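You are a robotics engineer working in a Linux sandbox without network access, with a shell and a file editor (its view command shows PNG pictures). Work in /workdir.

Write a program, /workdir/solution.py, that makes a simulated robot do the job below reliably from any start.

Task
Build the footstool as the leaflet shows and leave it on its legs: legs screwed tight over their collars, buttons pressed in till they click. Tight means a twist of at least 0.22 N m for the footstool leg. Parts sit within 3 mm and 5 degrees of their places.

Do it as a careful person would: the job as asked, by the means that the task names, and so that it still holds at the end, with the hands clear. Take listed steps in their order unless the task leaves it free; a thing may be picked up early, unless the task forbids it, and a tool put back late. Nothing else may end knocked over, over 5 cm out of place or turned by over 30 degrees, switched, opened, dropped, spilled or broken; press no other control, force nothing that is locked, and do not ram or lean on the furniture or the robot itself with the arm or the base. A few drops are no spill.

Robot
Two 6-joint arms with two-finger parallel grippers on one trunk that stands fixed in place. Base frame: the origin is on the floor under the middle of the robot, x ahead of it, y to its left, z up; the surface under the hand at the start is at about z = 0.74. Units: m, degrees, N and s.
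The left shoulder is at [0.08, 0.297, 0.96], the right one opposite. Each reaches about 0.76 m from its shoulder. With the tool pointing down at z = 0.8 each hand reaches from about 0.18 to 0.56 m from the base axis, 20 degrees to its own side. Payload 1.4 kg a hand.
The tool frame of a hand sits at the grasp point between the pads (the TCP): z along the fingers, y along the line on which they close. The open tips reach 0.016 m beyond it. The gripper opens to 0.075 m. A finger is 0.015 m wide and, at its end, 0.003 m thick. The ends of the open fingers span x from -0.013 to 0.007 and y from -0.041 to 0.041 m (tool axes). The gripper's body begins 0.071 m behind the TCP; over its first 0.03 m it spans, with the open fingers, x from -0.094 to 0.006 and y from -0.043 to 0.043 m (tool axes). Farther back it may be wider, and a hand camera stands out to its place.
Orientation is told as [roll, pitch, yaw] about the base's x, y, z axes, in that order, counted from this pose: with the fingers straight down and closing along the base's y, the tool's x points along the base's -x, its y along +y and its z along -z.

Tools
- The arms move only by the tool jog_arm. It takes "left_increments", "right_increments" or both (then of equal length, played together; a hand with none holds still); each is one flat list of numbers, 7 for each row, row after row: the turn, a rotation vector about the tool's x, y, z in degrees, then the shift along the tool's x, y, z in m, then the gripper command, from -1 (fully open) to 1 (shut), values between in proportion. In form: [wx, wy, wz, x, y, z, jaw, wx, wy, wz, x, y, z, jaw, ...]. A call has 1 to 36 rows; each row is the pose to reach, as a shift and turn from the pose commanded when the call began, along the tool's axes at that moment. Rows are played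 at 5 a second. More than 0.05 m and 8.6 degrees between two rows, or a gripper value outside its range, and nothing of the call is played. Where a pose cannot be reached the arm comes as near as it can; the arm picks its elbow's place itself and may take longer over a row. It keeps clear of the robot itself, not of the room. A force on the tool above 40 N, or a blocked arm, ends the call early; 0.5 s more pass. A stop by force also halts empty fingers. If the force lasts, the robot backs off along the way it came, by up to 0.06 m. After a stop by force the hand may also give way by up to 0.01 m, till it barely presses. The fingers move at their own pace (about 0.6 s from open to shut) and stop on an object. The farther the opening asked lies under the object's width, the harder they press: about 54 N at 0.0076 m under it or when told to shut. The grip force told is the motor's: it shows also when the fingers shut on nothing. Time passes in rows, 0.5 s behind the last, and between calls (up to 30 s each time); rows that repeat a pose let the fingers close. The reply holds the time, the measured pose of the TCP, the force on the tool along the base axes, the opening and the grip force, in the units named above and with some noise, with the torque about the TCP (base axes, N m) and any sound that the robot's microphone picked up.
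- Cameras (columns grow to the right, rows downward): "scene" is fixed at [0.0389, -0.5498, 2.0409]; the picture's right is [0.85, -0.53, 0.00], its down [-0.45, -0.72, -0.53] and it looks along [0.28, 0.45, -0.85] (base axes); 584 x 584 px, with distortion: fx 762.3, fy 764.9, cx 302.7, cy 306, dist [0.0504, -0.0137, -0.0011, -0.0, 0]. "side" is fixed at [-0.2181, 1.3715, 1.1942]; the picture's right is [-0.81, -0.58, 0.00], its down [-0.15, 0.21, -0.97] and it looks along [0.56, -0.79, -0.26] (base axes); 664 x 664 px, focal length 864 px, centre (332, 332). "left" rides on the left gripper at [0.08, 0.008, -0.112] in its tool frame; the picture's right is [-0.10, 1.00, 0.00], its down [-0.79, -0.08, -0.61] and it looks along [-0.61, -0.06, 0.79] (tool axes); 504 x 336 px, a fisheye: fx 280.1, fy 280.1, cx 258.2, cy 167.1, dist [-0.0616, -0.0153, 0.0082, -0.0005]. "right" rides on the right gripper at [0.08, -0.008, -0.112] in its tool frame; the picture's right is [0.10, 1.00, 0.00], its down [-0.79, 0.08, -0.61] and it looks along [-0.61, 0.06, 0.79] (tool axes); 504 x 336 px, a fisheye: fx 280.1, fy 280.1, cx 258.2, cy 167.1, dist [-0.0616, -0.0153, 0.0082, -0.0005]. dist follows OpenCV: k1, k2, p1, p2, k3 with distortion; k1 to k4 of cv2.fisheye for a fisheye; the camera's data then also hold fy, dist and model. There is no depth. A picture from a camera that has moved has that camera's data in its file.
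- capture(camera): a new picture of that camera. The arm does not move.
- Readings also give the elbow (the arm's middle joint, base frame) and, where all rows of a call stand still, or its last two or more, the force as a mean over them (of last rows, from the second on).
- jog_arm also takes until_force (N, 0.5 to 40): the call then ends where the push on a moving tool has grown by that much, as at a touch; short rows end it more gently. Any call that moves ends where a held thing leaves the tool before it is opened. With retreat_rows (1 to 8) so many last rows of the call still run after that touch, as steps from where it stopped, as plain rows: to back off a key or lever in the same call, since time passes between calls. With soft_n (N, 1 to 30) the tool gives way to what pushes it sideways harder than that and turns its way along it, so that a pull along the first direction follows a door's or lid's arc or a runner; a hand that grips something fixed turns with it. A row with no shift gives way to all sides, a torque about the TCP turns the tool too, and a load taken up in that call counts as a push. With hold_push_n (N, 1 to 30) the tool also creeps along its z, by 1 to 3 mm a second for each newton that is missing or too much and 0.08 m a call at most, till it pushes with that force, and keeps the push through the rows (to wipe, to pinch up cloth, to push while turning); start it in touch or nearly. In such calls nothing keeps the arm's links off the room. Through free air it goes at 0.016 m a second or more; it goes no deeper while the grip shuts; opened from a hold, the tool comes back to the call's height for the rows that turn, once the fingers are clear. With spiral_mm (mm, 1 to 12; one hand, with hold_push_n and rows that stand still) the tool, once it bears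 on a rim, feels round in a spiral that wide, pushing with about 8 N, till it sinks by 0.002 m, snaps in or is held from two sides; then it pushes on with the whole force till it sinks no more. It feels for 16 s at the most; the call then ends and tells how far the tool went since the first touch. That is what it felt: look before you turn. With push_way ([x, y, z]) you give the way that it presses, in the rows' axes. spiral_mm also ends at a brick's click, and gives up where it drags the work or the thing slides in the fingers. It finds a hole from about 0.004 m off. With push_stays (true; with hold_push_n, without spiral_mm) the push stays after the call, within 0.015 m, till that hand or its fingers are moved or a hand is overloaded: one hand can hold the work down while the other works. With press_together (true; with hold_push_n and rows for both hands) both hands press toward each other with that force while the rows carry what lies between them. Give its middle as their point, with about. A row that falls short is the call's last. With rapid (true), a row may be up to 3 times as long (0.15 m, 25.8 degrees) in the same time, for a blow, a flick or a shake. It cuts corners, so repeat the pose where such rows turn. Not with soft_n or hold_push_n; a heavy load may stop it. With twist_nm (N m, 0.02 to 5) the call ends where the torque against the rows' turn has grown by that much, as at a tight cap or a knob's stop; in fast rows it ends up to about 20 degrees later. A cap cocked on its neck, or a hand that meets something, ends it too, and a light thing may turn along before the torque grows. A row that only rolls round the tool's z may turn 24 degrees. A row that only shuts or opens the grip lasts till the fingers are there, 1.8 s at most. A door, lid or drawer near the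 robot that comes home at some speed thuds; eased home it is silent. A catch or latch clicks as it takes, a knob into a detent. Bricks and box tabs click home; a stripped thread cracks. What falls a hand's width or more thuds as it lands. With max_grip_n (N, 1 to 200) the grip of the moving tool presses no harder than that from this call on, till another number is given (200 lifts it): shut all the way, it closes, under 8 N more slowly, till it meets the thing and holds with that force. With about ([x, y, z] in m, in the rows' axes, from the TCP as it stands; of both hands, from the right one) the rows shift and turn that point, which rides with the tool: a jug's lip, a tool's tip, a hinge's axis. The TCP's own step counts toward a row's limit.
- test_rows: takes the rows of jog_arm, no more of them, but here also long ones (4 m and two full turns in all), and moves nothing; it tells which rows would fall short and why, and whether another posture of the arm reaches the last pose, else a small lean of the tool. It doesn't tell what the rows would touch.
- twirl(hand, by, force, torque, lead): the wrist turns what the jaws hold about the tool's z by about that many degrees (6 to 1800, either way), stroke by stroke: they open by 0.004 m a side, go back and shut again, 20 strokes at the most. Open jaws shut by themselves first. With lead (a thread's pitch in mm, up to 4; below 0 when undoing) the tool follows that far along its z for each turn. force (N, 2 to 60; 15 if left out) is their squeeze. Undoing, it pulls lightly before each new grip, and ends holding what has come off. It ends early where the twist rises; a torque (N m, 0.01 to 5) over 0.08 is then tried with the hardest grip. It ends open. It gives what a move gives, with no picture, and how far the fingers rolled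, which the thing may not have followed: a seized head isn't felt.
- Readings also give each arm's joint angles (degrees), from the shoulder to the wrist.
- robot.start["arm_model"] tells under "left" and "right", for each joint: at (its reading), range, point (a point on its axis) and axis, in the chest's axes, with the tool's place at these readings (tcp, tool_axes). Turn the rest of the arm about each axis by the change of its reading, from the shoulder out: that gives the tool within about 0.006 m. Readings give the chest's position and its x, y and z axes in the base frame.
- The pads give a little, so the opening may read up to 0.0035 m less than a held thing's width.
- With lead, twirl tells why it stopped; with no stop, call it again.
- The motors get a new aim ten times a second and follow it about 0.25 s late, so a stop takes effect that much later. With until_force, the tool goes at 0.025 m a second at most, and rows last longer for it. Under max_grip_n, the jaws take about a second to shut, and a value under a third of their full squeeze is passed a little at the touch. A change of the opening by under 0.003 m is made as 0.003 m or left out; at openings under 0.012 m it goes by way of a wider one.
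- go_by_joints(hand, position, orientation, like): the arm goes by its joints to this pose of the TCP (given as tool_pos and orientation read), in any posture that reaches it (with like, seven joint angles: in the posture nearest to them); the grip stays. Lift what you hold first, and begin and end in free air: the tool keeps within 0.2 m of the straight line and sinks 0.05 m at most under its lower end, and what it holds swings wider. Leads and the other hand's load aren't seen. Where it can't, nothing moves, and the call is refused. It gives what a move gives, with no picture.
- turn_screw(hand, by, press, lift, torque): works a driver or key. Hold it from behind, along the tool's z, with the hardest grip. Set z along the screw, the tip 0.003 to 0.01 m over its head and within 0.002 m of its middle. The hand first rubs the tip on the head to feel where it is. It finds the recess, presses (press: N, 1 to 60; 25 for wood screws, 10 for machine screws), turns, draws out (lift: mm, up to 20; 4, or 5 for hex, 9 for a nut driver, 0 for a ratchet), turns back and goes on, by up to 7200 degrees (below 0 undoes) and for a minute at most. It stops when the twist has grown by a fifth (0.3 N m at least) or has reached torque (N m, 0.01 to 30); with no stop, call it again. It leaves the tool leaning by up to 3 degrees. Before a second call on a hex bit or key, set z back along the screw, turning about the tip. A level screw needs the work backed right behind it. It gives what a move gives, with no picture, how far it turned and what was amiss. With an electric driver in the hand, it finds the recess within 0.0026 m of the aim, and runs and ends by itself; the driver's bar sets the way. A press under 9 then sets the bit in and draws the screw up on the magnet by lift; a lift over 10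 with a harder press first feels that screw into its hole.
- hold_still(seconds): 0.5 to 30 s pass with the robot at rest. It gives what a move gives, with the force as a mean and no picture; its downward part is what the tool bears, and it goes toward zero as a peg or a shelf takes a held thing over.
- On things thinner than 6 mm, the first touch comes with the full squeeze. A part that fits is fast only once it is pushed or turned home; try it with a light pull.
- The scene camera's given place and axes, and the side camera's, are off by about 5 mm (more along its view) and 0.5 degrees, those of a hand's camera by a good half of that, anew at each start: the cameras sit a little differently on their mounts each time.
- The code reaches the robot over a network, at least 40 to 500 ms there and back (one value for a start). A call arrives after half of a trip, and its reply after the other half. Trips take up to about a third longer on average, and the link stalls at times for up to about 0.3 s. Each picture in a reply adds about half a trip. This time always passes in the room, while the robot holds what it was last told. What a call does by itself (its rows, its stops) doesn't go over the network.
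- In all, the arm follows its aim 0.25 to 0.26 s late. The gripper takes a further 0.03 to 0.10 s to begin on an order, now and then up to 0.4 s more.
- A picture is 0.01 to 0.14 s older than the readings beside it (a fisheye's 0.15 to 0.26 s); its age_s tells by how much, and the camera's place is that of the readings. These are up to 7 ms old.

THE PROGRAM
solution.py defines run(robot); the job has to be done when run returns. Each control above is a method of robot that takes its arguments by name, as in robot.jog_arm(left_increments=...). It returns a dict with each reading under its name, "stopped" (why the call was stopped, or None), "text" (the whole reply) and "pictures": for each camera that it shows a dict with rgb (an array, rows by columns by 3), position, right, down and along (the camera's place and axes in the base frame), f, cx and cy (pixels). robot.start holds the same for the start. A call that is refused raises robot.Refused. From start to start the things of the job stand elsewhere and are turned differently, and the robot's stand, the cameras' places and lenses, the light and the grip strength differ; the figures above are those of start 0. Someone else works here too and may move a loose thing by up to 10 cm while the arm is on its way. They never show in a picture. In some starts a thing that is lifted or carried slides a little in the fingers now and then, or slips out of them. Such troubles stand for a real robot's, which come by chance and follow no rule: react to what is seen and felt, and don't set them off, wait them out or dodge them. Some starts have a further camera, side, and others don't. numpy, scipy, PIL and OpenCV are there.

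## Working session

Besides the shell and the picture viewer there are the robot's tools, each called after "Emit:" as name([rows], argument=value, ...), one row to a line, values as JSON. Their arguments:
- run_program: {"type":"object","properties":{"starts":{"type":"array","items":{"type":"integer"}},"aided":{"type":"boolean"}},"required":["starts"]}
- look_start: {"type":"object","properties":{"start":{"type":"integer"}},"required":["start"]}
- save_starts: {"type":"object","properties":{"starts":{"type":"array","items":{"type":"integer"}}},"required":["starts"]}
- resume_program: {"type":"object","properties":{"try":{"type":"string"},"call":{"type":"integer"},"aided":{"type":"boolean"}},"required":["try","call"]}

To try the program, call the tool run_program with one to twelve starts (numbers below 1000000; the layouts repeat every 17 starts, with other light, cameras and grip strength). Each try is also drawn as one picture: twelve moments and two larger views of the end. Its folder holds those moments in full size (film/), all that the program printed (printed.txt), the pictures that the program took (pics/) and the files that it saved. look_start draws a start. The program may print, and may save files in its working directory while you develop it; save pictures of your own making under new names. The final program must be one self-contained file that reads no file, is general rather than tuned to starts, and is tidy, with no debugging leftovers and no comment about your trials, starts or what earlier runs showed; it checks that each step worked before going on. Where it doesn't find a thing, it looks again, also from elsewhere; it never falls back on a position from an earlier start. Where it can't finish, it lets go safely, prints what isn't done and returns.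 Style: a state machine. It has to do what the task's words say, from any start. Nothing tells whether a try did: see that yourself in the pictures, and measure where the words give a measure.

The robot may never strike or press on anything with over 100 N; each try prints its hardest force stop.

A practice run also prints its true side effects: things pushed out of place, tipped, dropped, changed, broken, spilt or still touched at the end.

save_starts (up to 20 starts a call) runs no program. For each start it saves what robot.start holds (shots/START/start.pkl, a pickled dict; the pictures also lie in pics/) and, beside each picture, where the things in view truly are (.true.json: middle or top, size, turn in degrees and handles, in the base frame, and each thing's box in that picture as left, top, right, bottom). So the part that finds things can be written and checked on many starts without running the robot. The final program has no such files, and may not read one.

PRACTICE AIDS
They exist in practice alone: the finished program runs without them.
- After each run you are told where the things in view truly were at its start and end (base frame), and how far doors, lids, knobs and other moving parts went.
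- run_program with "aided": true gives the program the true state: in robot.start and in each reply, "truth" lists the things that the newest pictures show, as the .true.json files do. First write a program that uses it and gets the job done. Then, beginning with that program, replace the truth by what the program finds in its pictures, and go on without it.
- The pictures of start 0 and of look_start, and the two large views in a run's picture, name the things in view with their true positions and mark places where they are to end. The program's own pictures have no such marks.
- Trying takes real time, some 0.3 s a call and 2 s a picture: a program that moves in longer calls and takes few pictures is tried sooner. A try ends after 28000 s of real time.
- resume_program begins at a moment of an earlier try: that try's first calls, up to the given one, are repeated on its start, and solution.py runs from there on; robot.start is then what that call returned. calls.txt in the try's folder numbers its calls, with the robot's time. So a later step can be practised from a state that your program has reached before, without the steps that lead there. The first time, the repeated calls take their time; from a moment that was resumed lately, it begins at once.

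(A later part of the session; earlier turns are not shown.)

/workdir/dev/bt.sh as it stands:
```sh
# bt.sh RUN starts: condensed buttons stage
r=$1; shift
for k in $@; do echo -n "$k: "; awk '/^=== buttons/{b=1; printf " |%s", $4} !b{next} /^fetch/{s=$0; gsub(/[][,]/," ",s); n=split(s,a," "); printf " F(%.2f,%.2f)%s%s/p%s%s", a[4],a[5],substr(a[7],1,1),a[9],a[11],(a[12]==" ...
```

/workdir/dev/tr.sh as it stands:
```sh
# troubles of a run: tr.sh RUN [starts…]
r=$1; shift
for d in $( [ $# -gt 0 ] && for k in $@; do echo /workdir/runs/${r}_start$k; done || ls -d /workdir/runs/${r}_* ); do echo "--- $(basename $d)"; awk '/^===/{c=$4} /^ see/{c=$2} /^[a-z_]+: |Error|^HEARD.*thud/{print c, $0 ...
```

```bash
cd /workdir/dev; cat cfg.py; cat build.sh; ls; wc -l src/*.py; cat t_dev.py
```

```text
runs=['034']; until=None; limit=4200; short=False
#!/bin/bash
cd /workdir/dev; cat src/*.py > lib.py; cat lib.py "$@" > ../solution.py; python -m pyflakes ../solution.py 2>/dev/null; cd ..; python -c "import solution"
an1.py
an2.py
an3.py
an4.py
an5.py
ba1.pkl
ba4.pkl
ba5.pkl
ba9.pkl
blk.py
blk2.py
blk3.py
bt.sh
build.sh
cam.py
cfg.py
dims.py
ed.py
fake.py
faulty.py
from_state.py
jobs
jobs.py
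keep.pkl
kin.py
lg.sh
lib.py
looks.py
m.py
mont.py
mosaic.py
off.py
src
src_030
src_031
src_034
state_button.pkl
state_leg.pkl
state_s11.pkl
state_s23.pkl
state_tight.pkl
state_tw0.pkl
state_tw1.pkl
state_tw2.pkl
state_tw3.pkl
state_tw4.pkl
state_wedge.pkl
sum1.sh
sum2.sh
t1.py
t2.py
t3.py
t_common.py
t_dev.py
t_pad.py
t_survey.py
tbody.py
tcover.py
tdet.py
tflip.py
tgive.py
th.py
th2.py
th3.py
tl.py
tlook.py
tmp.py
tmp2.py
toff.py
tpad.py
tpeg.py
tpeg2.py
tplan.py
tr.sh
troute.py
truth.py
tsearch.py
x_block.py
x_body.py
x_but.py
x_fine.py
zb.py
   263 src/00_head.py
   273 src/05_parts.py
   155 src/10_view.py
   199 src/20_belief.py
   199 src/25_trace.py
   186 src/30_world.py
   218 src/35_search.py
   274 src/40_arm.py
   183 src/50_plan.py
   175 src/55_scout.py
   639 src/60_handle.py
   119 src/65_screw.py
   182 src/70_turn.py
    92 src/75_pad.py
   286 src/90_job.py
  3443 total


# ---- DEV helpers
import pickle, time, glob, builtins, traceback
np.set_printoptions(precision=2,suppress=True,linewidth=190)
U6=np.repeat([MM,DEG],3)
LOG=open('log.txt','w')
def print(*a,**k):
    builtins.print(*a,file=LOG,flush=True)
class Rec:
    def __init__(s,r,n=0): s.r=r; s.n=n; s.start=r.start; s.Refused=r.Refused; s.truth=r.start.get('truth'); s.t=r.start.get('time',0)
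    def __getattr__(s,n):
        def f(**k):
            s.n+=1
            x=getattr(s.r,n)(**k); s.truth=x.get('truth',s.truth); s.t=x.get('time',s.t); return x
        return f
def dump(obj,path):
    names={id(v):k for k,v in globals().items() if (isinstance(v,type) and v.__module__==__name__) or isinstance(v,(Shape,np.ndarray))}
    class P(pickle.Pickler):
        def persistent_id(s,o): return 'ROBOT' if isinstance(o,Rec) or getattr(o,'__name__','')=='Refused' else names.get(id(o))
    with open(path,'wb') as f: P(f,4).dump(obj)
class OldMove:
    def __new__(c,*a): return Move(*a) if len(a)==6 else Move(np.inf)
def load(path,robot=None):
    class U(pickle.Unpickler):
        def persistent_load(s,k): return robot if k=='ROBOT' else OldMove if k=='Move' else globals()[k]
    Part.turned=0.0; Part.presses=0
    x=U(open(path,'rb')).load(); w=(x[0] if isinstance(x,tuple) else x).world
    w.kit={**KIT,**getattr(w,'kit',{})}; w.__dict__.setdefault('stranded',[]); w.__dict__.setdefault('unsafe',{}); w.__dict__.setdefault('tried_holes',set()); [a.__dict__.setdefault('stops',[]) for a in w.arms]
    j=x[0] if isinstance(x,tuple) else x
    for k,v in dict(homes={},setbacks=0).items(): j.__dict__.setdefault(k,v)
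    j.troubles=(Trouble,ValueError,robot.Refused if robot else FloatingPointError)
    return x
class Halt(Exception): pass
CFG=dict(until=None,limit=1e9)
def checkpoint(job,state):
    r=job.arms[0].robot; r.hold_still(seconds=.5); v=job.__dict__.pop('view',None)
    dump((job,state),'state_%d_%.1f.pkl'%(r.n,r.t)); job.view=v
    print('=== %s call %d t %.0f cpu %.0f'%(state,r.n,r.t,time.process_time()))
    CFG['last']=(state,r.n,r.t)
    if state==CFG['until'] or time.time()-CFG['t0']>CFG['limit']: raise Halt
def keep_view(job,a):
    v=job.view; s,c=v.smooth,v.colours; v.smooth=v.colours=None
    dump(job,'look%03d.pkl'%a.robot.n); v.smooth,v.colours=s,c
    return a.pose
def revive(path):
    job=load(path); v=job.view; v.traces={}; v.locate(); v.smooth=cv2.GaussianBlur(np.float32(v.rgb),(0,0),0.7)
    v.colours=colour_maps(np.log(v.smooth+4),np.median(v.arm.greys[-12:],0)); return job
def log_view(job,a,before):
    v=job.view; n=a.robot.n
    print(' see',n,a.side[0],gap(before,a.pose)[:3]/MM,' '.join('%s%s:%.2f/%.0f'%('' if t.ok else '!',p.shape.name.split()[-1][:3],t.match,getattr(t,'surprise',-1)) for p,t in v.traces.items() if not t.ok or t.surprise>25 or p is a.held))
    z=2; im=cv2.resize(np.clip(v.rgb*min(2.2,200/np.percentile(v.rgb,97)),0,255).astype(np.uint8),None,fx=z,fy=z,interpolation=cv2.INTER_CUBIC)
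    for p,t in v.traces.items():
        if len(t.points):
            for u in v.project(carry(p.pose,t.points)): cv2.circle(im,tuple(np.round(((u+.5)*z-.5)*16).astype(int)),10,(0,255,0) if t.ok else (255,0,0),-1,cv2.LINE_AA,4)
    cv2.imwrite('o%03d.jpg'%n,im[...,::-1],[cv2.IMWRITE_JPEG_QUALITY,90])
def true_of(robot,name):
    return [t for t in getattr(robot,'truth',None) or [] if name in t['name']]
def true_gap(s):
    a,b=true_of(s.arm.robot,'pad'),true_of(s.arm.robot,'frame')
    return 'true %s yaw %.0f tilt %s'%((np.array(a[0]['centre'])-b[0]['centre'])*1000,wrap(a[0]['yaw']-b[0]['yaw'],180),a[0].get('tilt')) if a and b else ''
def true_button(arm):
    p=true_of(arm.robot,'pad'); bs=[b for b in true_of(arm.robot,'button') if 'rack' not in b['name'] and norm(np.subtract(b['centre'],arm.pose[:3,3]))<.075]
    if not p or not bs: return ''
    b=min(bs,key=lambda b:norm(np.subtract(b['centre'],arm.pose[:3,3]))); h=carry(pose(np.add(p[0]['centre'],.005*Z),rz(p[0]['yaw']*DEG)),PAD.holes); d=b['centre']-h
    return 'TRUE %s tilt %s'%(np.round(d[norm(d).argmin()]*1000),b['tilt'])
def shortcut():
    # no collars, one stroke a leg
    SEATS[COLLAR]=SEATS[COLLAR][:0]
    up=[shifted(s,-0.0038*Z) for s in SEATS[LEG]]
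    STOOL.__init__('stool',FRAME,[(LEG,s) for s in up]); FOOTSTOOL.__init__('footstool',PAD,[(sh,inv(SEATS[PAD][0])@T) for sh,T in STOOL.pieces])
    old=Screwing.stroke
    def stroke(s):
        old(s); s.leg.fast=s.leg.turned>190*DEG
    Screwing.stroke=stroke
def begin(robot):
    CFG['t0']=time.time(); exec(open('/workdir/dev/cfg.py').read(),CFG)
    if CFG.get('short'): shortcut()
    if not robot.start.get('time'): return Job(Rec(robot)),'survey'
    F=[f for r in CFG['runs'] for f in glob.glob('/workdir/runs/%s*/state_*.pkl'%r)]
    F=[f for f in F if abs(float(f[:-4].split('_')[-1])-robot.start['time'])<3]
    def off(f): return abs(float(f[:-4].split('_')[-1])-robot.start['time'])*.001+sum(norm(np.subtract(a.reply[a.side+'_tool_pos'],robot.start[a.side+'_tool_pos'])) for a in load(f)[0].arms)
    f=min(F,key=off); builtins.print('resumed',f,'%.4f'%off(f))
    return load(f,Rec(robot,int(f.split('_')[-2])))
def run(robot):
    job,state=begin(robot)
    try: globals().get('experiment',lambda j,s:j.run(s))(job,state)
    except Halt: pass
    except Exception: print(traceback.format_exc()); builtins.print(traceback.format_exc()[-600:])
    builtins.print('ended',CFG.get('last'),'t',job.arms[0].robot.t,'real %.0f cpu %.0f'%(time.time()-CFG['t0'],time.process_time()))
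```

```bash
cd /workdir/dev; cp -r src src_035; echo "runs=['035']; until=None; limit=6600; short=False" > cfg.py; bash build.sh t_dev.py; ls -d ../runs/03[0-4]* | sed 's/.*runs.//' | awk -F'_start' '{a[$1]=a[$1]" "$2"("$2%17")"} END{for(k in a) print k, a[k]}' | sort; wc -l ../solution.py
```

```text
030  17(0) 18(1) 19(2) 21(4) 22(5) 23(6) 24(7) 25(8) 26(9) 27(10) 29(12) 31(14)
031  20(3) 28(11) 30(13) 32(15) 33(16) 34(0) 36(2) 39(5) 40(6) 42(8) 43(9) 46(12)
032  35(1)
033  37(3)
034  35(1) 38(4) 41(7) 44(10) 45(11) 47(13) 48(14) 53(2) 56(5) 57(6) 59(8) 63(12)
3533 ../solution.py
```

Emit:
run_program(starts=[68,69,71,72,73,74,76,77,78,81,83,84], aided=true)

```text
start 68: the program ran to its end; ended at 2752 s after 1515 calls; force stops 0; side effects: none; picture: runs/035_start68/film.png
truly, at the start (base frame, m): footstool frame middle [0.456, 0.343, 0.762], turned -91.0 degrees; leg collar middle [0.611, 0.11, 0.744], turned -1.0 degrees; leg collar middle [0.661, -0.061, 0.744], turned 50.0 degrees; leg collar middle [0.5, 0.032, 0.744], turned -95.0 degrees; leg collar middle [0.681, 0.077, 0.744], turned 32.0 degrees; footstool slat middle [0.284, 0.518, 0.746], turned 0.0 degrees; footstool slat middle [0.303, 0.245, 0.746], turned -178.0 degrees; footstool pad middle [0.493, 0.625, 0.767], turned 2.0 degrees; footstool leg middle [0.621, 0.389, 0.805], turned 129.0 degrees; footstool leg middle [0.694, -0.149, 0.805], turned -124.0 degrees; footstool leg middle [0.254, 0.033, 0.805], turned 136.0 degrees; footstool leg middle [0.656, 0.216, 0.805], turned -62.0 degrees; footstool button middle [0.47, -0.09, 0.751], turned 74.0 degrees; footstool button middle [0.418, -0.139, 0.751], turned 122.0 degrees; footstool button middle [0.507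, 0.166, 0.751], turned -121.0 degrees; footstool button middle [0.451, 0.148, 0.751], turned 149.0 degrees
truly, at the end (base frame, m): footstool frame middle [0.54, 0.33, 0.88], turned -60.0 degrees; leg collar middle [0.414, 0.393, 0.874], turned 162.0 degrees; leg collar middle [0.667, 0.267, 0.874], turned 115.0 degrees; leg collar middle [0.532, 0.189, 0.874], turned -90.0 degrees; leg collar middle [0.549, 0.471, 0.874], turned 58.0 degrees; footstool slat middle [0.515, 0.374, 0.897], turned -60.0 degrees; footstool slat middle [0.565, 0.287, 0.897], turned -60.0 degrees; footstool pad middle [0.539, 0.33, 0.919], turned -60.0 degrees; footstool leg middle [0.413, 0.393, 0.805], turned -117.0 degrees; footstool leg middle [0.667, 0.267, 0.805], turned -120.0 degrees; footstool leg middle [0.548, 0.471, 0.805], turned 10.0 degrees; footstool leg middle [0.532, 0.189, 0.805], turned -80.0 degrees; footstool button middle [0.553, 0.227, 0.947], turned 105.0 degrees; footstool button middle [0.489, 0.338, 0.947], turned -179.0 degrees; footstool button middle [0.558, 0.378, 0.947], turned -36.0 degrees; footstool button middle [0.457, 0.393, 0.947], turned -39.0 degrees
ended ('buttons', 1514, 2748.2) t 2751.6 real 3633 cpu 107

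start 69: the program ran to its end; ended at 2413 s after 1392 calls; force stops 0; side effects: none; picture: runs/035_start69/film.png
truly, at the start (base frame, m): footstool frame middle [0.472, 0.217, 0.762], turned 81.0 degrees; leg collar middle [0.449, -0.173, 0.744], turned -176.0 degrees; leg collar middle [0.473, -0.036, 0.744], turned 10.0 degrees; leg collar middle [0.506, -0.313, 0.744], turned 70.0 degrees; leg collar middle [0.226, -0.024, 0.744], turned 70.0 degrees; footstool slat middle [0.248, 0.305, 0.746], turned 159.0 degrees; footstool slat middle [0.255, 0.122, 0.746], turned 4.0 degrees; footstool pad middle [0.41, 0.593, 0.767], turned -93.0 degrees; footstool leg middle [0.501, -0.241, 0.805], turned -52.0 degrees; footstool leg middle [0.553, 0.024, 0.805], turned -103.0 degrees; footstool leg middle [0.552, -0.123, 0.805], turned 89.0 degrees; footstool leg middle [0.628, -0.189, 0.805], turned 89.0 degrees; footstool button middle [0.316, 0.107, 0.751], turned 38.0 degrees; footstool button middle [0.311, -0.299, 0.751], turned -86.0 degrees; footstool button middle [0.685, -0.197, 0.751], turned 143.0 degrees; footstool button middle [0.573, -0.037, 0.751], turned 45.0 degrees
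truly, at the end (base frame, m): footstool frame middle [0.442, 0.172, 0.88], turned 19.0 degrees; leg collar middle [0.356, 0.059, 0.874], turned -119.0 degrees; leg collar middle [0.305, 0.208, 0.874], turned 83.0 degrees; leg collar middle [0.58, 0.136, 0.874], turned -81.0 degrees; leg collar middle [0.529, 0.284, 0.874], turned -66.0 degrees; footstool slat middle [0.489, 0.188, 0.897], turned 19.0 degrees; footstool slat middle [0.395, 0.155, 0.897], turned 19.0 degrees; footstool pad middle [0.442, 0.172, 0.919], turned -161.0 degrees; footstool leg middle [0.356, 0.06, 0.805], turned 100.0 degrees; footstool leg middle [0.305, 0.207, 0.805], turned -148.0 degrees; footstool leg middle [0.528, 0.284, 0.805], turned -42.0 degrees; footstool leg middle [0.579, 0.137, 0.805], turned -89.0 degrees; footstool button middle [0.399, 0.2, 0.947], turned 34.0 degrees; footstool button middle [0.365, 0.103, 0.947], turned 37.0 degrees; footstool button middle [0.459, 0.221, 0.947], turned -144.0 degrees; footstool button middle [0.546, 0.166, 0.947], turned 64.0 degrees
ended ('buttons', 1391, 2408.4) t 2412.7 real 3199 cpu 98

start 71: the program ran to its end; ended at 2187 s after 1363 calls; force stops 0; side effects: none; picture: runs/035_start71/film.png
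truly, at the start (base frame, m): footstool frame middle [0.413, 0.092, 0.762], turned -102.0 degrees; leg collar middle [0.434, -0.151, 0.744], turned 96.0 degrees; leg collar middle [0.624, -0.458, 0.744], turned 63.0 degrees; leg collar middle [0.429, -0.343, 0.744], turned 77.0 degrees; leg collar middle [0.24, -0.422, 0.744], turned 128.0 degrees; footstool slat middle [0.23, 0.155, 0.746], turned -4.0 degrees; footstool slat middle [0.221, -0.099, 0.746], turned 7.0 degrees; footstool pad middle [0.382, 0.451, 0.767], turned -121.0 degrees; footstool leg middle [0.594, 0.07, 0.805], turned -76.0 degrees; footstool leg middle [0.521, -0.163, 0.805], turned 76.0 degrees; footstool leg middle [0.515, -0.474, 0.805], turned 15.0 degrees; footstool leg middle [0.691, -0.228, 0.805], turned -131.0 degrees; footstool button middle [0.382, -0.447, 0.751], turned 166.0 degrees; footstool button middle [0.586, -0.333, 0.751], turned -124.0 degrees; footstool button middle [0.41, -0.247, 0.751], turned -148.0 degrees; footstool button middle [0.321, -0.115, 0.751], turned -9.0 degrees
truly, at the end (base frame, m): footstool frame middle [0.4, -0.024, 0.88], turned 168.0 degrees; leg collar middle [0.301, 0.077, 0.874], turned -34.0 degrees; leg collar middle [0.498, -0.126, 0.874], turned -67.0 degrees; leg collar middle [0.531, 0.027, 0.874], turned -104.0 degrees; leg collar middle [0.267, -0.075, 0.874], turned -81.0 degrees; footstool slat middle [0.351, -0.014, 0.897], turned 168.0 degrees; footstool slat middle [0.448, -0.035, 0.897], turned 168.0 degrees; footstool pad middle [0.4, -0.024, 0.919], turned 168.0 degrees; footstool leg middle [0.531, 0.027, 0.805], turned 137.0 degrees; footstool leg middle [0.301, 0.077, 0.805], turned -47.0 degrees; footstool leg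 middle [0.498, -0.125, 0.805], turned -16.0 degrees; footstool leg middle [0.268, -0.075, 0.805], turned 100.0 degrees; footstool button middle [0.36, -0.056, 0.947], turned -131.0 degrees; footstool button middle [0.485, -0.083, 0.947], turned -94.0 degrees; footstool button middle [0.502, -0.005, 0.947], turned -84.0 degrees; footstool button middle [0.298, -0.042, 0.947], turned 118.0 degrees
ended ('buttons', 1362, 2181.9) t 2186.7 real 2947 cpu 146

start 72: the program ran to its end; ended at 3329 s after 1659 calls; force stops 0; side effects: none; picture: runs/035_start72/film.png
truly, at the start (base frame, m): footstool frame middle [0.417, 0.108, 0.762], turned -89.0 degrees; leg collar middle [0.608, -0.17, 0.744], turned 99.0 degrees; leg collar middle [0.514, -0.345, 0.744], turned -102.0 degrees; leg collar middle [0.479, -0.082, 0.744], turned 128.0 degrees; leg collar middle [0.538, -0.161, 0.744], turned 1.0 degrees; footstool slat middle [0.262, 0.204, 0.746], turned 170.0 degrees; footstool slat middle [0.252, 0.005, 0.746], turned -8.0 degrees; footstool pad middle [0.451, 0.505, 0.767], turned 70.0 degrees; footstool leg middle [0.572, 0.04, 0.805], turned 50.0 degrees; footstool leg middle [0.61, -0.258, 0.805], turned -80.0 degrees; footstool leg middle [0.273, -0.386, 0.805], turned -100.0 degrees; footstool leg middle [0.535, -0.243, 0.805], turned 103.0 degrees; footstool button middle [0.484, -0.204, 0.751], turned -2.0 degrees; footstool button middle [0.399, -0.336, 0.751], turned 153.0 degrees; footstool button middle [0.232, -0.226, 0.751], turned -67.0 degrees; footstool button middle [0.436, -0.152, 0.751], turned -21.0 degrees
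truly, at the end (base frame, m): footstool frame middle [0.502, 0.146, 0.88], turned -166.0 degrees; leg collar middle [0.407, 0.041, 0.874], turned -24.0 degrees; leg collar middle [0.635, 0.099, 0.874], turned 147.0 degrees; leg collar middle [0.369, 0.192, 0.874], turned -23.0 degrees; leg collar middle [0.598, 0.25, 0.874], turned 44.0 degrees; footstool slat middle [0.551, 0.158, 0.897], turned -166.0 degrees; footstool slat middle [0.453, 0.134, 0.897], turned 14.0 degrees; footstool pad middle [0.502, 0.146, 0.919], turned 14.0 degrees; footstool leg middle [0.369, 0.193, 0.805], turned 53.0 degrees; footstool leg middle [0.636, 0.099, 0.805], turned 45.0 degrees; footstool leg middle [0.407, 0.041, 0.805], turned 95.0 degrees; footstool leg middle [0.597, 0.251, 0.805], turned -123.0 degrees; footstool button middle [0.605, 0.131, 0.947], turned 28.0 degrees; footstool button middle [0.481, 0.099, 0.947], turned 48.0 degrees; footstool button middle [0.523, 0.193, 0.947], turned 151.0 degrees; footstool button middle [0.543, 0.115, 0.947], turned 16.0 degrees
ended ('buttons', 1658, 3323.8) t 3329.2 real 4166 cpu 166

start 73: the program ran to its end; ended at 2622 s after 1573 calls; force stops 0; side effects: none; picture: runs/035_start73/film.png
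truly, at the start (base frame, m): footstool frame middle [0.448, 0.149, 0.762], turned 17.0 degrees; leg collar middle [0.432, -0.216, 0.744], turned 172.0 degrees; leg collar middle [0.486, -0.05, 0.744], turned 3.0 degrees; leg collar middle [0.51, -0.236, 0.744], turned 65.0 degrees; leg collar middle [0.552, -0.324, 0.744], turned 3.0 degrees; footstool slat middle [0.244, 0.198, 0.746], turned 0.0 degrees; footstool slat middle [0.233, 0.002, 0.746], turned -4.0 degrees; footstool pad middle [0.356, 0.473, 0.767], turned -1.0 degrees; footstool leg middle [0.343, -0.044, 0.805], turned -177.0 degrees; footstool leg middle [0.681, -0.193, 0.805], turned -139.0 degrees; footstool leg middle [0.509, -0.423, 0.805], turned 29.0 degrees; footstool leg middle [0.34, -0.364, 0.805], turned 129.0 degrees; footstool button middle [0.479, -0.16, 0.751], turned 30.0 degrees; footstool button middle [0.438, -0.419, 0.751], turned 76.0 degrees; footstool button middle [0.395, -0.023, 0.751], turned -94.0 degrees; footstool button middle [0.594, -0.031, 0.751], turned -148.0 degrees
truly, at the end (base frame, m): footstool frame middle [0.415, 0.063, 0.88], turned 119.0 degrees; leg collar middle [0.427, 0.204, 0.874], turned -158.0 degrees; leg collar middle [0.29, 0.129, 0.874], turned 115.0 degrees; leg collar middle [0.404, -0.077, 0.874], turned 24.0 degrees; leg collar middle [0.541, -0.001, 0.874], turned 71.0 degrees; footstool slat middle [0.392, 0.107, 0.897], turned 119.0 degrees; footstool slat middle [0.44, 0.02, 0.897], turned -61.0 degrees; footstool pad middle [0.415, 0.064, 0.919], turned -61.0 degrees; footstool leg middle [0.404, -0.078, 0.805], turned 22.0 degrees; footstool leg middle [0.29, 0.129, 0.805], turned -152.0 degrees; footstool leg middle [0.427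, 0.204, 0.805], turned 11.0 degrees; footstool leg middle [0.541, -0.002, 0.805], turned -27.0 degrees; footstool button middle [0.404, 0.167, 0.947], turned 32.0 degrees; footstool button middle [0.334, 0.128, 0.947], turned 150.0 degrees; footstool button middle [0.435, 0.111, 0.947], turned 120.0 degrees; footstool button middle [0.466, 0.055, 0.947], turned 159.0 degrees
ended ('buttons', 1572, 2615.9) t 2621.7 real 3623 cpu 129

start 74: the program ran to its end; ended at 2123 s after 1267 calls; force stops 0; side effects: none; picture: runs/035_start74/film.png
truly, at the start (base frame, m): footstool frame middle [0.432, 0.046, 0.762], turned -92.0 degrees; leg collar middle [0.598, -0.004, 0.744], turned 67.0 degrees; leg collar middle [0.376, -0.163, 0.744], turned -115.0 degrees; leg collar middle [0.225, -0.23, 0.744], turned 43.0 degrees; leg collar middle [0.56, -0.502, 0.744], turned -92.0 degrees; footstool slat middle [0.235, 0.105, 0.746], turned -22.0 degrees; footstool slat middle [0.288, -0.076, 0.746], turned -2.0 degrees; footstool pad middle [0.387, 0.375, 0.767], turned -79.0 degrees; footstool leg middle [0.502, -0.189, 0.805], turned 4.0 degrees; footstool leg middle [0.385, -0.501, 0.805], turned 150.0 degrees; footstool leg middle [0.604, -0.18, 0.805], turned -3.0 degrees; footstool leg middle [0.229, -0.404, 0.805], turned 1.0 degrees; footstool button middle [0.573, -0.302, 0.751], turned 66.0 degrees; footstool button middle [0.532, -0.379, 0.751], turned 138.0 degrees; footstool button middle [0.643, -0.268, 0.751], turned 73.0 degrees; footstool button middle [0.437, -0.238, 0.751], turned 159.0 degrees
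truly, at the end (base frame, m): footstool frame middle [0.373, -0.018, 0.88], turned -156.0 degrees; leg collar middle [0.233, 0.005, 0.874], turned 47.0 degrees; leg collar middle [0.449, 0.101, 0.874], turned -176.0 degrees; leg collar middle [0.297, -0.136, 0.874], turned -66.0 degrees; leg collar middle [0.512, -0.042, 0.874], turned 131.0 degrees; footstool slat middle [0.419, 0.002, 0.897], turned -156.0 degrees; footstool slat middle [0.327, -0.038, 0.897], turned 24.0 degrees; footstool pad middle [0.372, -0.017, 0.919], turned -156.0 degrees; footstool leg middle [0.449, 0.101, 0.805], turned 63.0 degrees; footstool leg middle [0.296, -0.137, 0.805], turned -144.0 degrees; footstool leg middle [0.233, 0.006, 0.805], turned 80.0 degrees; footstool leg middle [0.512, -0.041, 0.805], turned -164.0 degrees; footstool button middle [0.418, -0.041, 0.947], turned 106.0 degrees; footstool button middle [0.359, -0.067, 0.947], turned -168.0 degrees; footstool button middle [0.385, 0.032, 0.947], turned 112.0 degrees; footstool button middle [0.476, -0.015, 0.947], turned -178.0 degrees
ended ('buttons', 1266, 2118.6) t 2123.2 real 2971 cpu 96

start 76: the program ran to its end; ended at 3300 s after 1896 calls; force stops 7, the hardest at 44 N; side effects: none; picture: runs/035_start76/film.png
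truly, at the start (base frame, m): footstool frame middle [0.515, 0.12, 0.762], turned -90.0 degrees; leg collar middle [0.547, -0.163, 0.744], turned -137.0 degrees; leg collar middle [0.515, -0.332, 0.744], turned 77.0 degrees; leg collar middle [0.35, -0.375, 0.744], turned -30.0 degrees; leg collar middle [0.699, -0.186, 0.744], turned 162.0 degrees; footstool slat middle [0.353, 0.243, 0.746], turned -9.0 degrees; footstool slat middle [0.354, 0.021, 0.746], turned 14.0 degrees; footstool pad middle [0.51, 0.451, 0.767], turned 0.0 degrees; footstool leg middle [0.619, -0.16, 0.805], turned -56.0 degrees; footstool leg middle [0.693, 0.033, 0.805], turned -140.0 degrees; footstool leg middle [0.596, -0.341, 0.805], turned 172.0 degrees; footstool leg middle [0.505, -0.433, 0.805], turned -158.0 degrees; footstool button middle [0.44, -0.341, 0.751], turned 122.0 degrees; footstool button middle [0.329, -0.215, 0.751], turned 149.0 degrees; footstool button middle [0.521, -0.272, 0.751], turned -174.0 degrees; footstool button middle [0.518, -0.067, 0.751], turned 136.0 degrees
truly, at the end (base frame, m): footstool frame middle [0.539, 0.137, 0.88], turned -105.0 degrees; leg collar middle [0.432, 0.043, 0.874], turned -77.0 degrees; leg collar middle [0.496, 0.271, 0.874], turned -3.0 degrees; leg collar middle [0.584, 0.002, 0.874], turned 105.0 degrees; leg collar middle [0.645, 0.229, 0.874], turned 157.0 degrees; footstool slat middle [0.552, 0.185, 0.897], turned 75.0 degrees; footstool slat middle [0.526, 0.088, 0.897], turned 75.0 degrees; footstool pad middle [0.5, 0.506, 0.767], turned 13.0 degrees; footstool leg middle [0.495, 0.271, 0.805], turned 84.0 degrees; footstool leg middle [0.646, 0.23, 0.805], turned -76.0 degrees; footstool leg middle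 [0.433, 0.043, 0.805], turned -70.0 degrees; footstool leg middle [0.583, 0.002, 0.805], turned -104.0 degrees; footstool button middle [0.44, -0.341, 0.751], turned 122.0 degrees; footstool button middle [0.329, -0.215, 0.751], turned 149.0 degrees; footstool button middle [0.521, -0.272, 0.751], turned -174.0 degrees; footstool button middle [0.396, -0.445, 0.748], turned 10.0 degrees
ended ('pad', 1872, 3265.3) t 3299.7 real 4379 cpu 263

start 77: the program ran to its end; ended at 2494 s after 1451 calls; force stops 0; side effects: none; picture: runs/035_start77/film.png
truly, at the start (base frame, m): footstool frame middle [0.404, 0.226, 0.762], turned -92.0 degrees; leg collar middle [0.566, 0.255, 0.744], turned 13.0 degrees; leg collar middle [0.657, -0.154, 0.744], turned -11.0 degrees; leg collar middle [0.519, -0.105, 0.744], turned -168.0 degrees; leg collar middle [0.481, -0.271, 0.744], turned -164.0 degrees; footstool slat middle [0.256, 0.32, 0.746], turned 1.0 degrees; footstool slat middle [0.259, 0.105, 0.746], turned 0.0 degrees; footstool pad middle [0.432, 0.587, 0.767], turned 29.0 degrees; footstool leg middle [0.571, 0.041, 0.805], turned 135.0 degrees; footstool leg middle [0.36, -0.307, 0.805], turned 72.0 degrees; footstool leg middle [0.409, -0.005, 0.805], turned -177.0 degrees; footstool leg middle [0.467, -0.176, 0.805], turned -9.0 degrees; footstool button middle [0.538, -0.018, 0.751], turned -105.0 degrees; footstool button middle [0.592, -0.16, 0.751], turned 142.0 degrees; footstool button middle [0.295, -0.267, 0.751], turned -93.0 degrees; footstool button middle [0.405, 0.048, 0.751], turned 78.0 degrees
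truly, at the end (base frame, m): footstool frame middle [0.426, 0.23, 0.88], turned 143.0 degrees; leg collar middle [0.379, 0.363, 0.874], turned 54.0 degrees; leg collar middle [0.473, 0.097, 0.874], turned -41.0 degrees; leg collar middle [0.567, 0.22, 0.874], turned 176.0 degrees; leg collar middle [0.286, 0.239, 0.874], turned 157.0 degrees; footstool slat middle [0.466, 0.199, 0.897], turned 143.0 degrees; footstool slat middle [0.387, 0.26, 0.897], turned 142.0 degrees; footstool pad middle [0.426, 0.23, 0.919], turned -37.0 degrees; footstool leg middle [0.38, 0.363, 0.805], turned -54.0 degrees; footstool leg middle [0.473, 0.096, 0.805], turned -82.0 degrees; footstool leg middle [0.568, 0.22, 0.805], turned -161.0 degrees; footstool leg middle [0.285, 0.239, 0.805], turned 27.0 degrees; footstool button middle [0.527, 0.203, 0.947], turned -82.0 degrees; footstool button middle [0.476, 0.242, 0.947], turned 127.0 degrees; footstool button middle [0.377, 0.217, 0.947], turned -39.0 degrees; footstool button middle [0.326, 0.256, 0.947], turned -129.0 degrees
ended ('buttons', 1450, 2488.9) t 2494.3 real 3422 cpu 117

start 78: the program ran to its end; ended at 2748 s after 1550 calls; force stops 0; side effects: none; picture: runs/035_start78/film.png
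truly, at the start (base frame, m): footstool frame middle [0.519, 0.21, 0.762], turned 173.0 degrees; leg collar middle [0.392, -0.006, 0.744], turned -70.0 degrees; leg collar middle [0.638, -0.008, 0.744], turned 26.0 degrees; leg collar middle [0.443, -0.323, 0.744], turned 48.0 degrees; leg collar middle [0.276, -0.216, 0.744], turned -178.0 degrees; footstool slat middle [0.293, 0.247, 0.746], turned 2.0 degrees; footstool slat middle [0.284, 0.062, 0.746], turned 170.0 degrees; footstool pad middle [0.5, 0.548, 0.767], turned -5.0 degrees; footstool leg middle [0.524, -0.193, 0.805], turned 97.0 degrees; footstool leg middle [0.673, -0.082, 0.805], turned 98.0 degrees; footstool leg middle [0.711, -0.229, 0.805], turned 79.0 degrees; footstool leg middle [0.734, -0.162, 0.805], turned 26.0 degrees; footstool button middle [0.506, -0.072, 0.751], turned 178.0 degrees; footstool button middle [0.429, -0.091, 0.748], turned -78.0 degrees; footstool button middle [0.266, -0.115, 0.751], turned -53.0 degrees; footstool button middle [0.326, -0.326, 0.751], turned -120.0 degrees
truly, at the end (base frame, m): footstool frame middle [0.518, 0.257, 0.88], turned -38.0 degrees; leg collar middle [0.471, 0.391, 0.874], turned 168.0 degrees; leg collar middle [0.377, 0.268, 0.874], turned 102.0 degrees; leg collar middle [0.658, 0.247, 0.874], turned -10.0 degrees; leg collar middle [0.563, 0.124, 0.874], turned -84.0 degrees; footstool slat middle [0.478, 0.287, 0.897], turned 142.0 degrees; footstool slat middle [0.557, 0.227, 0.897], turned -38.0 degrees; footstool pad middle [0.517, 0.258, 0.919], turned -38.0 degrees; footstool leg middle [0.659, 0.247, 0.805], turned -122.0 degrees; footstool leg middle [0.472, 0.391, 0.805], turned -124.0 degrees; footstool leg middle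 [0.563, 0.123, 0.805], turned -168.0 degrees; footstool leg middle [0.377, 0.268, 0.805], turned -99.0 degrees; footstool button middle [0.618, 0.23, 0.947], turned -144.0 degrees; footstool button middle [0.567, 0.27, 0.947], turned -68.0 degrees; footstool button middle [0.518, 0.207, 0.947], turned -3.0 degrees; footstool button middle [0.417, 0.285, 0.947], turned 111.0 degrees
ended ('buttons', 1549, 2743.8) t 2747.9 real 3624 cpu 109

start 81: the program ran to its end; ended at 2626 s after 1362 calls; force stops 0; side effects: none; picture: runs/035_start81/film.png
truly, at the start (base frame, m): footstool frame middle [0.392, 0.124, 0.762], turned -172.0 degrees; leg collar middle [0.561, -0.112, 0.744], turned -125.0 degrees; leg collar middle [0.445, -0.132, 0.744], turned 86.0 degrees; leg collar middle [0.443, -0.377, 0.744], turned -114.0 degrees; leg collar middle [0.43, -0.287, 0.744], turned 134.0 degrees; footstool slat middle [0.2, 0.263, 0.746], turned 0.0 degrees; footstool slat middle [0.18, -0.002, 0.746], turned 5.0 degrees; footstool pad middle [0.393, 0.492, 0.767], turned -79.0 degrees; footstool leg middle [0.439, -0.061, 0.805], turned -133.0 degrees; footstool leg middle [0.539, -0.044, 0.805], turned -85.0 degrees; footstool leg middle [0.485, -0.197, 0.805], turned -50.0 degrees; footstool leg middle [0.252, -0.382, 0.805], turned -57.0 degrees; footstool button middle [0.366, -0.24, 0.751], turned 74.0 degrees; footstool button middle [0.359, -0.052, 0.751], turned -127.0 degrees; footstool button middle [0.363, -0.155, 0.751], turned -53.0 degrees; footstool button middle [0.182, -0.126, 0.751], turned -39.0 degrees
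truly, at the end (base frame, m): footstool frame middle [0.423, 0.07, 0.88], turned 36.0 degrees; leg collar middle [0.373, -0.062, 0.874], turned -19.0 degrees; leg collar middle [0.282, 0.064, 0.874], turned 84.0 degrees; leg collar middle [0.473, 0.202, 0.874], turned -119.0 degrees; leg collar middle [0.565, 0.076, 0.874], turned -23.0 degrees; footstool slat middle [0.464, 0.098, 0.897], turned 36.0 degrees; footstool slat middle [0.215, 0.005, 0.746], turned 7.0 degrees; footstool pad middle [0.393, 0.492, 0.767], turned -79.0 degrees; footstool leg middle [0.282, 0.064, 0.805], turned 91.0 degrees; footstool leg middle [0.473, 0.202, 0.805], turned 177.0 degrees; footstool leg middle [0.373, -0.063, 0.805], turned 109.0 degrees; footstool leg middle [0.564, 0.075, 0.805], turned 46.0 degrees; footstool button middle [0.366, -0.24, 0.751], turned 74.0 degrees; footstool button middle [0.364, -0.376, 0.748], turned -140.0 degrees; footstool button middle [0.484, -0.392, 0.748], turned -60.0 degrees; footstool button middle [0.182, -0.126, 0.751], turned -39.0 degrees
ended ('slats', 1355, 2612.8) t 2625.8 real 3450 cpu 426

start 83: the program ran to its end; ended at 3431 s after 1822 calls; force stops 0; side effects: none; picture: runs/035_start83/film.png
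truly, at the start (base frame, m): footstool frame middle [0.538, 0.157, 0.762], turned 79.0 degrees; leg collar middle [0.352, 0.219, 0.744], turned -65.0 degrees; leg collar middle [0.264, -0.138, 0.744], turned -14.0 degrees; leg collar middle [0.536, -0.288, 0.744], turned -133.0 degrees; leg collar middle [0.46, -0.362, 0.744], turned -8.0 degrees; footstool slat middle [0.286, 0.225, 0.746], turned 1.0 degrees; footstool slat middle [0.3, 0.034, 0.746], turned 1.0 degrees; footstool pad middle [0.408, 0.501, 0.767], turned 81.0 degrees; footstool leg middle [0.518, -0.103, 0.805], turned 121.0 degrees; footstool leg middle [0.411, -0.424, 0.805], turned -81.0 degrees; footstool leg middle [0.639, -0.146, 0.805], turned -7.0 degrees; footstool leg middle [0.51, -0.203, 0.805], turned -12.0 degrees; footstool button middle [0.275, -0.203, 0.751], turned 33.0 degrees; footstool button middle [0.449, -0.098, 0.751], turned -5.0 degrees; footstool button middle [0.399, -0.345, 0.751], turned 81.0 degrees; footstool button middle [0.28, -0.359, 0.751], turned -31.0 degrees
truly, at the end (base frame, m): footstool frame middle [0.469, 0.141, 0.88], turned 10.0 degrees; leg collar middle [0.34, 0.199, 0.874], turned -141.0 degrees; leg collar middle [0.572, 0.237, 0.874], turned 38.0 degrees; leg collar middle [0.366, 0.044, 0.874], turned 175.0 degrees; leg collar middle [0.598, 0.084, 0.874], turned -55.0 degrees; footstool slat middle [0.42, 0.133, 0.897], turned 10.0 degrees; footstool slat middle [0.518, 0.15, 0.897], turned 10.0 degrees; footstool pad middle [0.469, 0.141, 0.919], turned 10.0 degrees; footstool leg middle [0.339, 0.198, 0.805], turned -55.0 degrees; footstool leg middle [0.366, 0.044, 0.805], turned 86.0 degrees; footstool leg middle [0.572, 0.238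, 0.805], turned -64.0 degrees; footstool leg middle [0.598, 0.084, 0.805], turned 2.0 degrees; footstool button middle [0.507, 0.107, 0.947], turned 87.0 degrees; footstool button middle [0.57, 0.118, 0.947], turned 4.0 degrees; footstool button middle [0.444, 0.096, 0.947], turned 75.0 degrees; footstool button middle [0.381, 0.086, 0.947], turned 99.0 degrees
ended ('buttons', 1821, 3426.7) t 3431.2 real 4450 cpu 120

start 84: the program ran to its end; ended at 2462 s after 1433 calls; force stops 0; side effects: none; picture: runs/035_start84/film.png
truly, at the start (base frame, m): footstool frame middle [0.48, 0.225, 0.762], turned 1.0 degrees; leg collar middle [0.607, 0.043, 0.744], turned 124.0 degrees; leg collar middle [0.435, 0.086, 0.744], turned 2.0 degrees; leg collar middle [0.593, -0.112, 0.744], turned 116.0 degrees; leg collar middle [0.31, -0.234, 0.744], turned 91.0 degrees; footstool slat middle [0.373, 0.435, 0.746], turned -79.0 degrees; footstool slat middle [0.286, 0.188, 0.746], turned -9.0 degrees; footstool pad middle [0.403, 0.652, 0.767], turned 90.0 degrees; footstool leg middle [0.504, 0.027, 0.805], turned 33.0 degrees; footstool leg middle [0.598, -0.032, 0.805], turned -50.0 degrees; footstool leg middle [0.798, -0.086, 0.805], turned -41.0 degrees; footstool leg middle [0.508, -0.251, 0.805], turned -77.0 degrees; footstool button middle [0.267, 0.031, 0.751], turned -92.0 degrees; footstool button middle [0.613, -0.224, 0.751], turned -24.0 degrees; footstool button middle [0.52, -0.154, 0.751], turned 178.0 degrees; footstool button middle [0.508, -0.083, 0.751], turned -108.0 degrees
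truly, at the end (base frame, m): footstool frame middle [0.486, 0.357, 0.88], turned 33.0 degrees; leg collar middle [0.542, 0.487, 0.874], turned -106.0 degrees; leg collar middle [0.627, 0.355, 0.874], turned 3.0 degrees; leg collar middle [0.344, 0.359, 0.874], turned -129.0 degrees; leg collar middle [0.429, 0.228, 0.874], turned -177.0 degrees; footstool slat middle [0.528, 0.385, 0.897], turned -147.0 degrees; footstool slat middle [0.444, 0.33, 0.897], turned 33.0 degrees; footstool pad middle [0.485, 0.358, 0.919], turned 33.0 degrees; footstool leg middle [0.542, 0.487, 0.805], turned 74.0 degrees; footstool leg middle [0.344, 0.359, 0.805], turned 134.0 degrees; footstool leg middle [0.627, 0.356, 0.805], turned 27.0 degrees; footstool leg middle [0.429, 0.228, 0.805], turned 149.0 degrees; footstool button middle [0.544, 0.443, 0.947], turned 32.0 degrees; footstool button middle [0.383, 0.339, 0.947], turned -42.0 degrees; footstool button middle [0.437, 0.374, 0.947], turned 62.0 degrees; footstool button middle [0.491, 0.409, 0.947], turned -60.0 degrees
ended ('buttons', 1432, 2458.2) t 2462.1 real 3278 cpu 101
```

```bash
cd /workdir/dev; for d in ../runs/035_*; do echo "$(basename $d): $(tail -1 $d/log.txt | cut -c1-200)"; done; W=110 bash tr.sh 035
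```

```text
035_start68: The footstool is built.
035_start69: The footstool is built.
035_start71: The footstool is built.
035_start72: The footstool is built.
035_start73: The footstool is built.
035_start74: The footstool is built.
035_start76: Not done: fitting the pad, pressing the buttons in
035_start77: The footstool is built.
035_start78: The footstool is built.
035_start81: Not done: laying the slats in, fitting the pad, pressing the buttons in
035_start83: Not done: 1 of the buttons did not click.
035_start84: The footstool is built.
--- 035_start68
 186 collars: left arm was stopped: stopped in row 5 (left hand): held thing left tool; commanded pose is now m; 491 legs: left arm was stopped: out of reach;
--- 035_start69
 639 legs: fingers missed leg; 831 pad: as it sits in hand, pad cannot be brought; 832 recover: as it sits in hand, pad cannot be brought x2;
--- 035_start71
 70 clear_bench: something lies in way of button; 179 clear_bench: fingers missed slat; 194 clear_bench: slat is not where it should be;
--- 035_start72
 1182 buttons: button did not stay where it was put; 1577 buttons: button is not where it should be;
--- 035_start73
 768 legs: leg does not go in; 1070 pad: left arm cannot reach its goal; 1235 buttons: right arm was stopped: out of reach;
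--- 035_start74
 860 pad: pad is not where it should be;
--- 035_start76
 91 clear_bench: fingers missed button; 100 clear_bench: button is not where it should be; 123 clear_bench: fingers missed button; 131 clear_bench: button is not where it should be; 369 collars: right arm was stopped: stopped in row 18 (right hand): held thing left tool; commanded pose is no; 438 clear_bench: button is not where it should be; 481 legs: left arm was stopped: stopped in row 5 (left hand): arm was blocked; commanded pose is now measured; 959 legs: leg does not go in; 1143 HEARD thud; 1176 turn_over: fingers missed stool x3; 1398 pad: as it sits in hand, pad cannot be brought; 1435 pad: left arm was stopped: stopped in row 30 (left hand): arm was blocked; commanded pose is now measured x2; 1524 pad: as it sits in hand, pad cannot be brought; 1722 pad: pad is not where it should be; 1751 pad: as it sits in hand, pad cannot be brought; 1752 recover: as it sits in hand, pad cannot be brought x2; 1783 pad: left arm was stopped: stopped in row 5 (left hand): force on tool passed its limit at 42 N (readings; 1799 pad: left arm was stopped: stopped in row 7 (left hand): force on tool passed its limit at 43 N (readings; 1816 pad: left arm was stopped: stopped in row 6 (left hand): force on tool passed its limit at 42 N (readings; 1832 pad: left arm was stopped: stopped in row 7 (left hand): force on tool passed its limit at 44 N (readings x2; 1864 pad: left arm was stopped: stopped in row 6 (left hand): force on tool passed its limit at 42 N (readings; 1880 pad: left arm was stopped: stopped in row 7 (left hand): force on tool passed its limit at 43 N (readings;
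--- 035_start77
 58 clear_bench: button is not where it should be; 840 pad: as it sits in hand, pad cannot be brought; 841 recover: as it sits in hand, pad cannot be brought; 1352 buttons: button did not stay where it was put; 1362 buttons: button is not where it should be;
--- 035_start78
 673 legs: leg does not go in;
--- 035_start81
 79 clear_bench: left arm was stopped: out of reach; 87 clear_bench: slat is not where it should be; 95 clear_bench: right arm was stopped: out of reach; 133 clear_bench: slat is not where it should be; 144 clear_bench: left arm was stopped: out of reach x2; 305 clear_bench: slat is not where it should be; 331 clear_bench: left arm was stopped: out of reach; 347 clear_bench: slat is not where it should be; 372 clear_bench: left arm was stopped: out of reach; 388 clear_bench: slat is not where it should be x2; 415 clear_bench: left arm was stopped: out of reach x2; 520 clear_bench: slat is not where it should be x4; 611 clear_bench: fingers missed slat x2; 1302 slats: no hand can bring slat to its place x9;
--- 035_start83
 130 collars: left arm was stopped: stopped in row 5 (left hand): held thing left tool; commanded pose is now m; 1292 buttons: left arm was stopped: stopped in row 7 (left hand): held thing left tool; commanded pose is now; 1311 buttons: fingers missed button; 1319 buttons: button is not where it should be; 1333 buttons: fingers missed button; 1341 buttons: button is not where it should be; 1444 buttons: button does not go in; 1713 buttons: button did not stay where it was put;
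--- 035_start84
 723 legs: fingers missed leg; 1312 buttons: as it sits in hand, button cannot be brought;
```

```bash
cd /workdir/dev; bash bt.sh 035 83 | cut -c1-260 | head -90
```

```text
83:  |1061 F(0.45,-0.10)l2.4/p35 |1097 snap |1108 F(0.71,-0.24)r6.4/p48>relay F(0.33,-0.04)r7.1/p60>relay F(0.35,-0.05)l3.8/p35 |1203 snap |1213 F(0.28,-0.20)l1.1/p28 snap |1245 F(0.62,-0.31)r5.8/p30>relay F(0.38,-0.04)l2.3/p10>relay !!left arm was stopped: st
```

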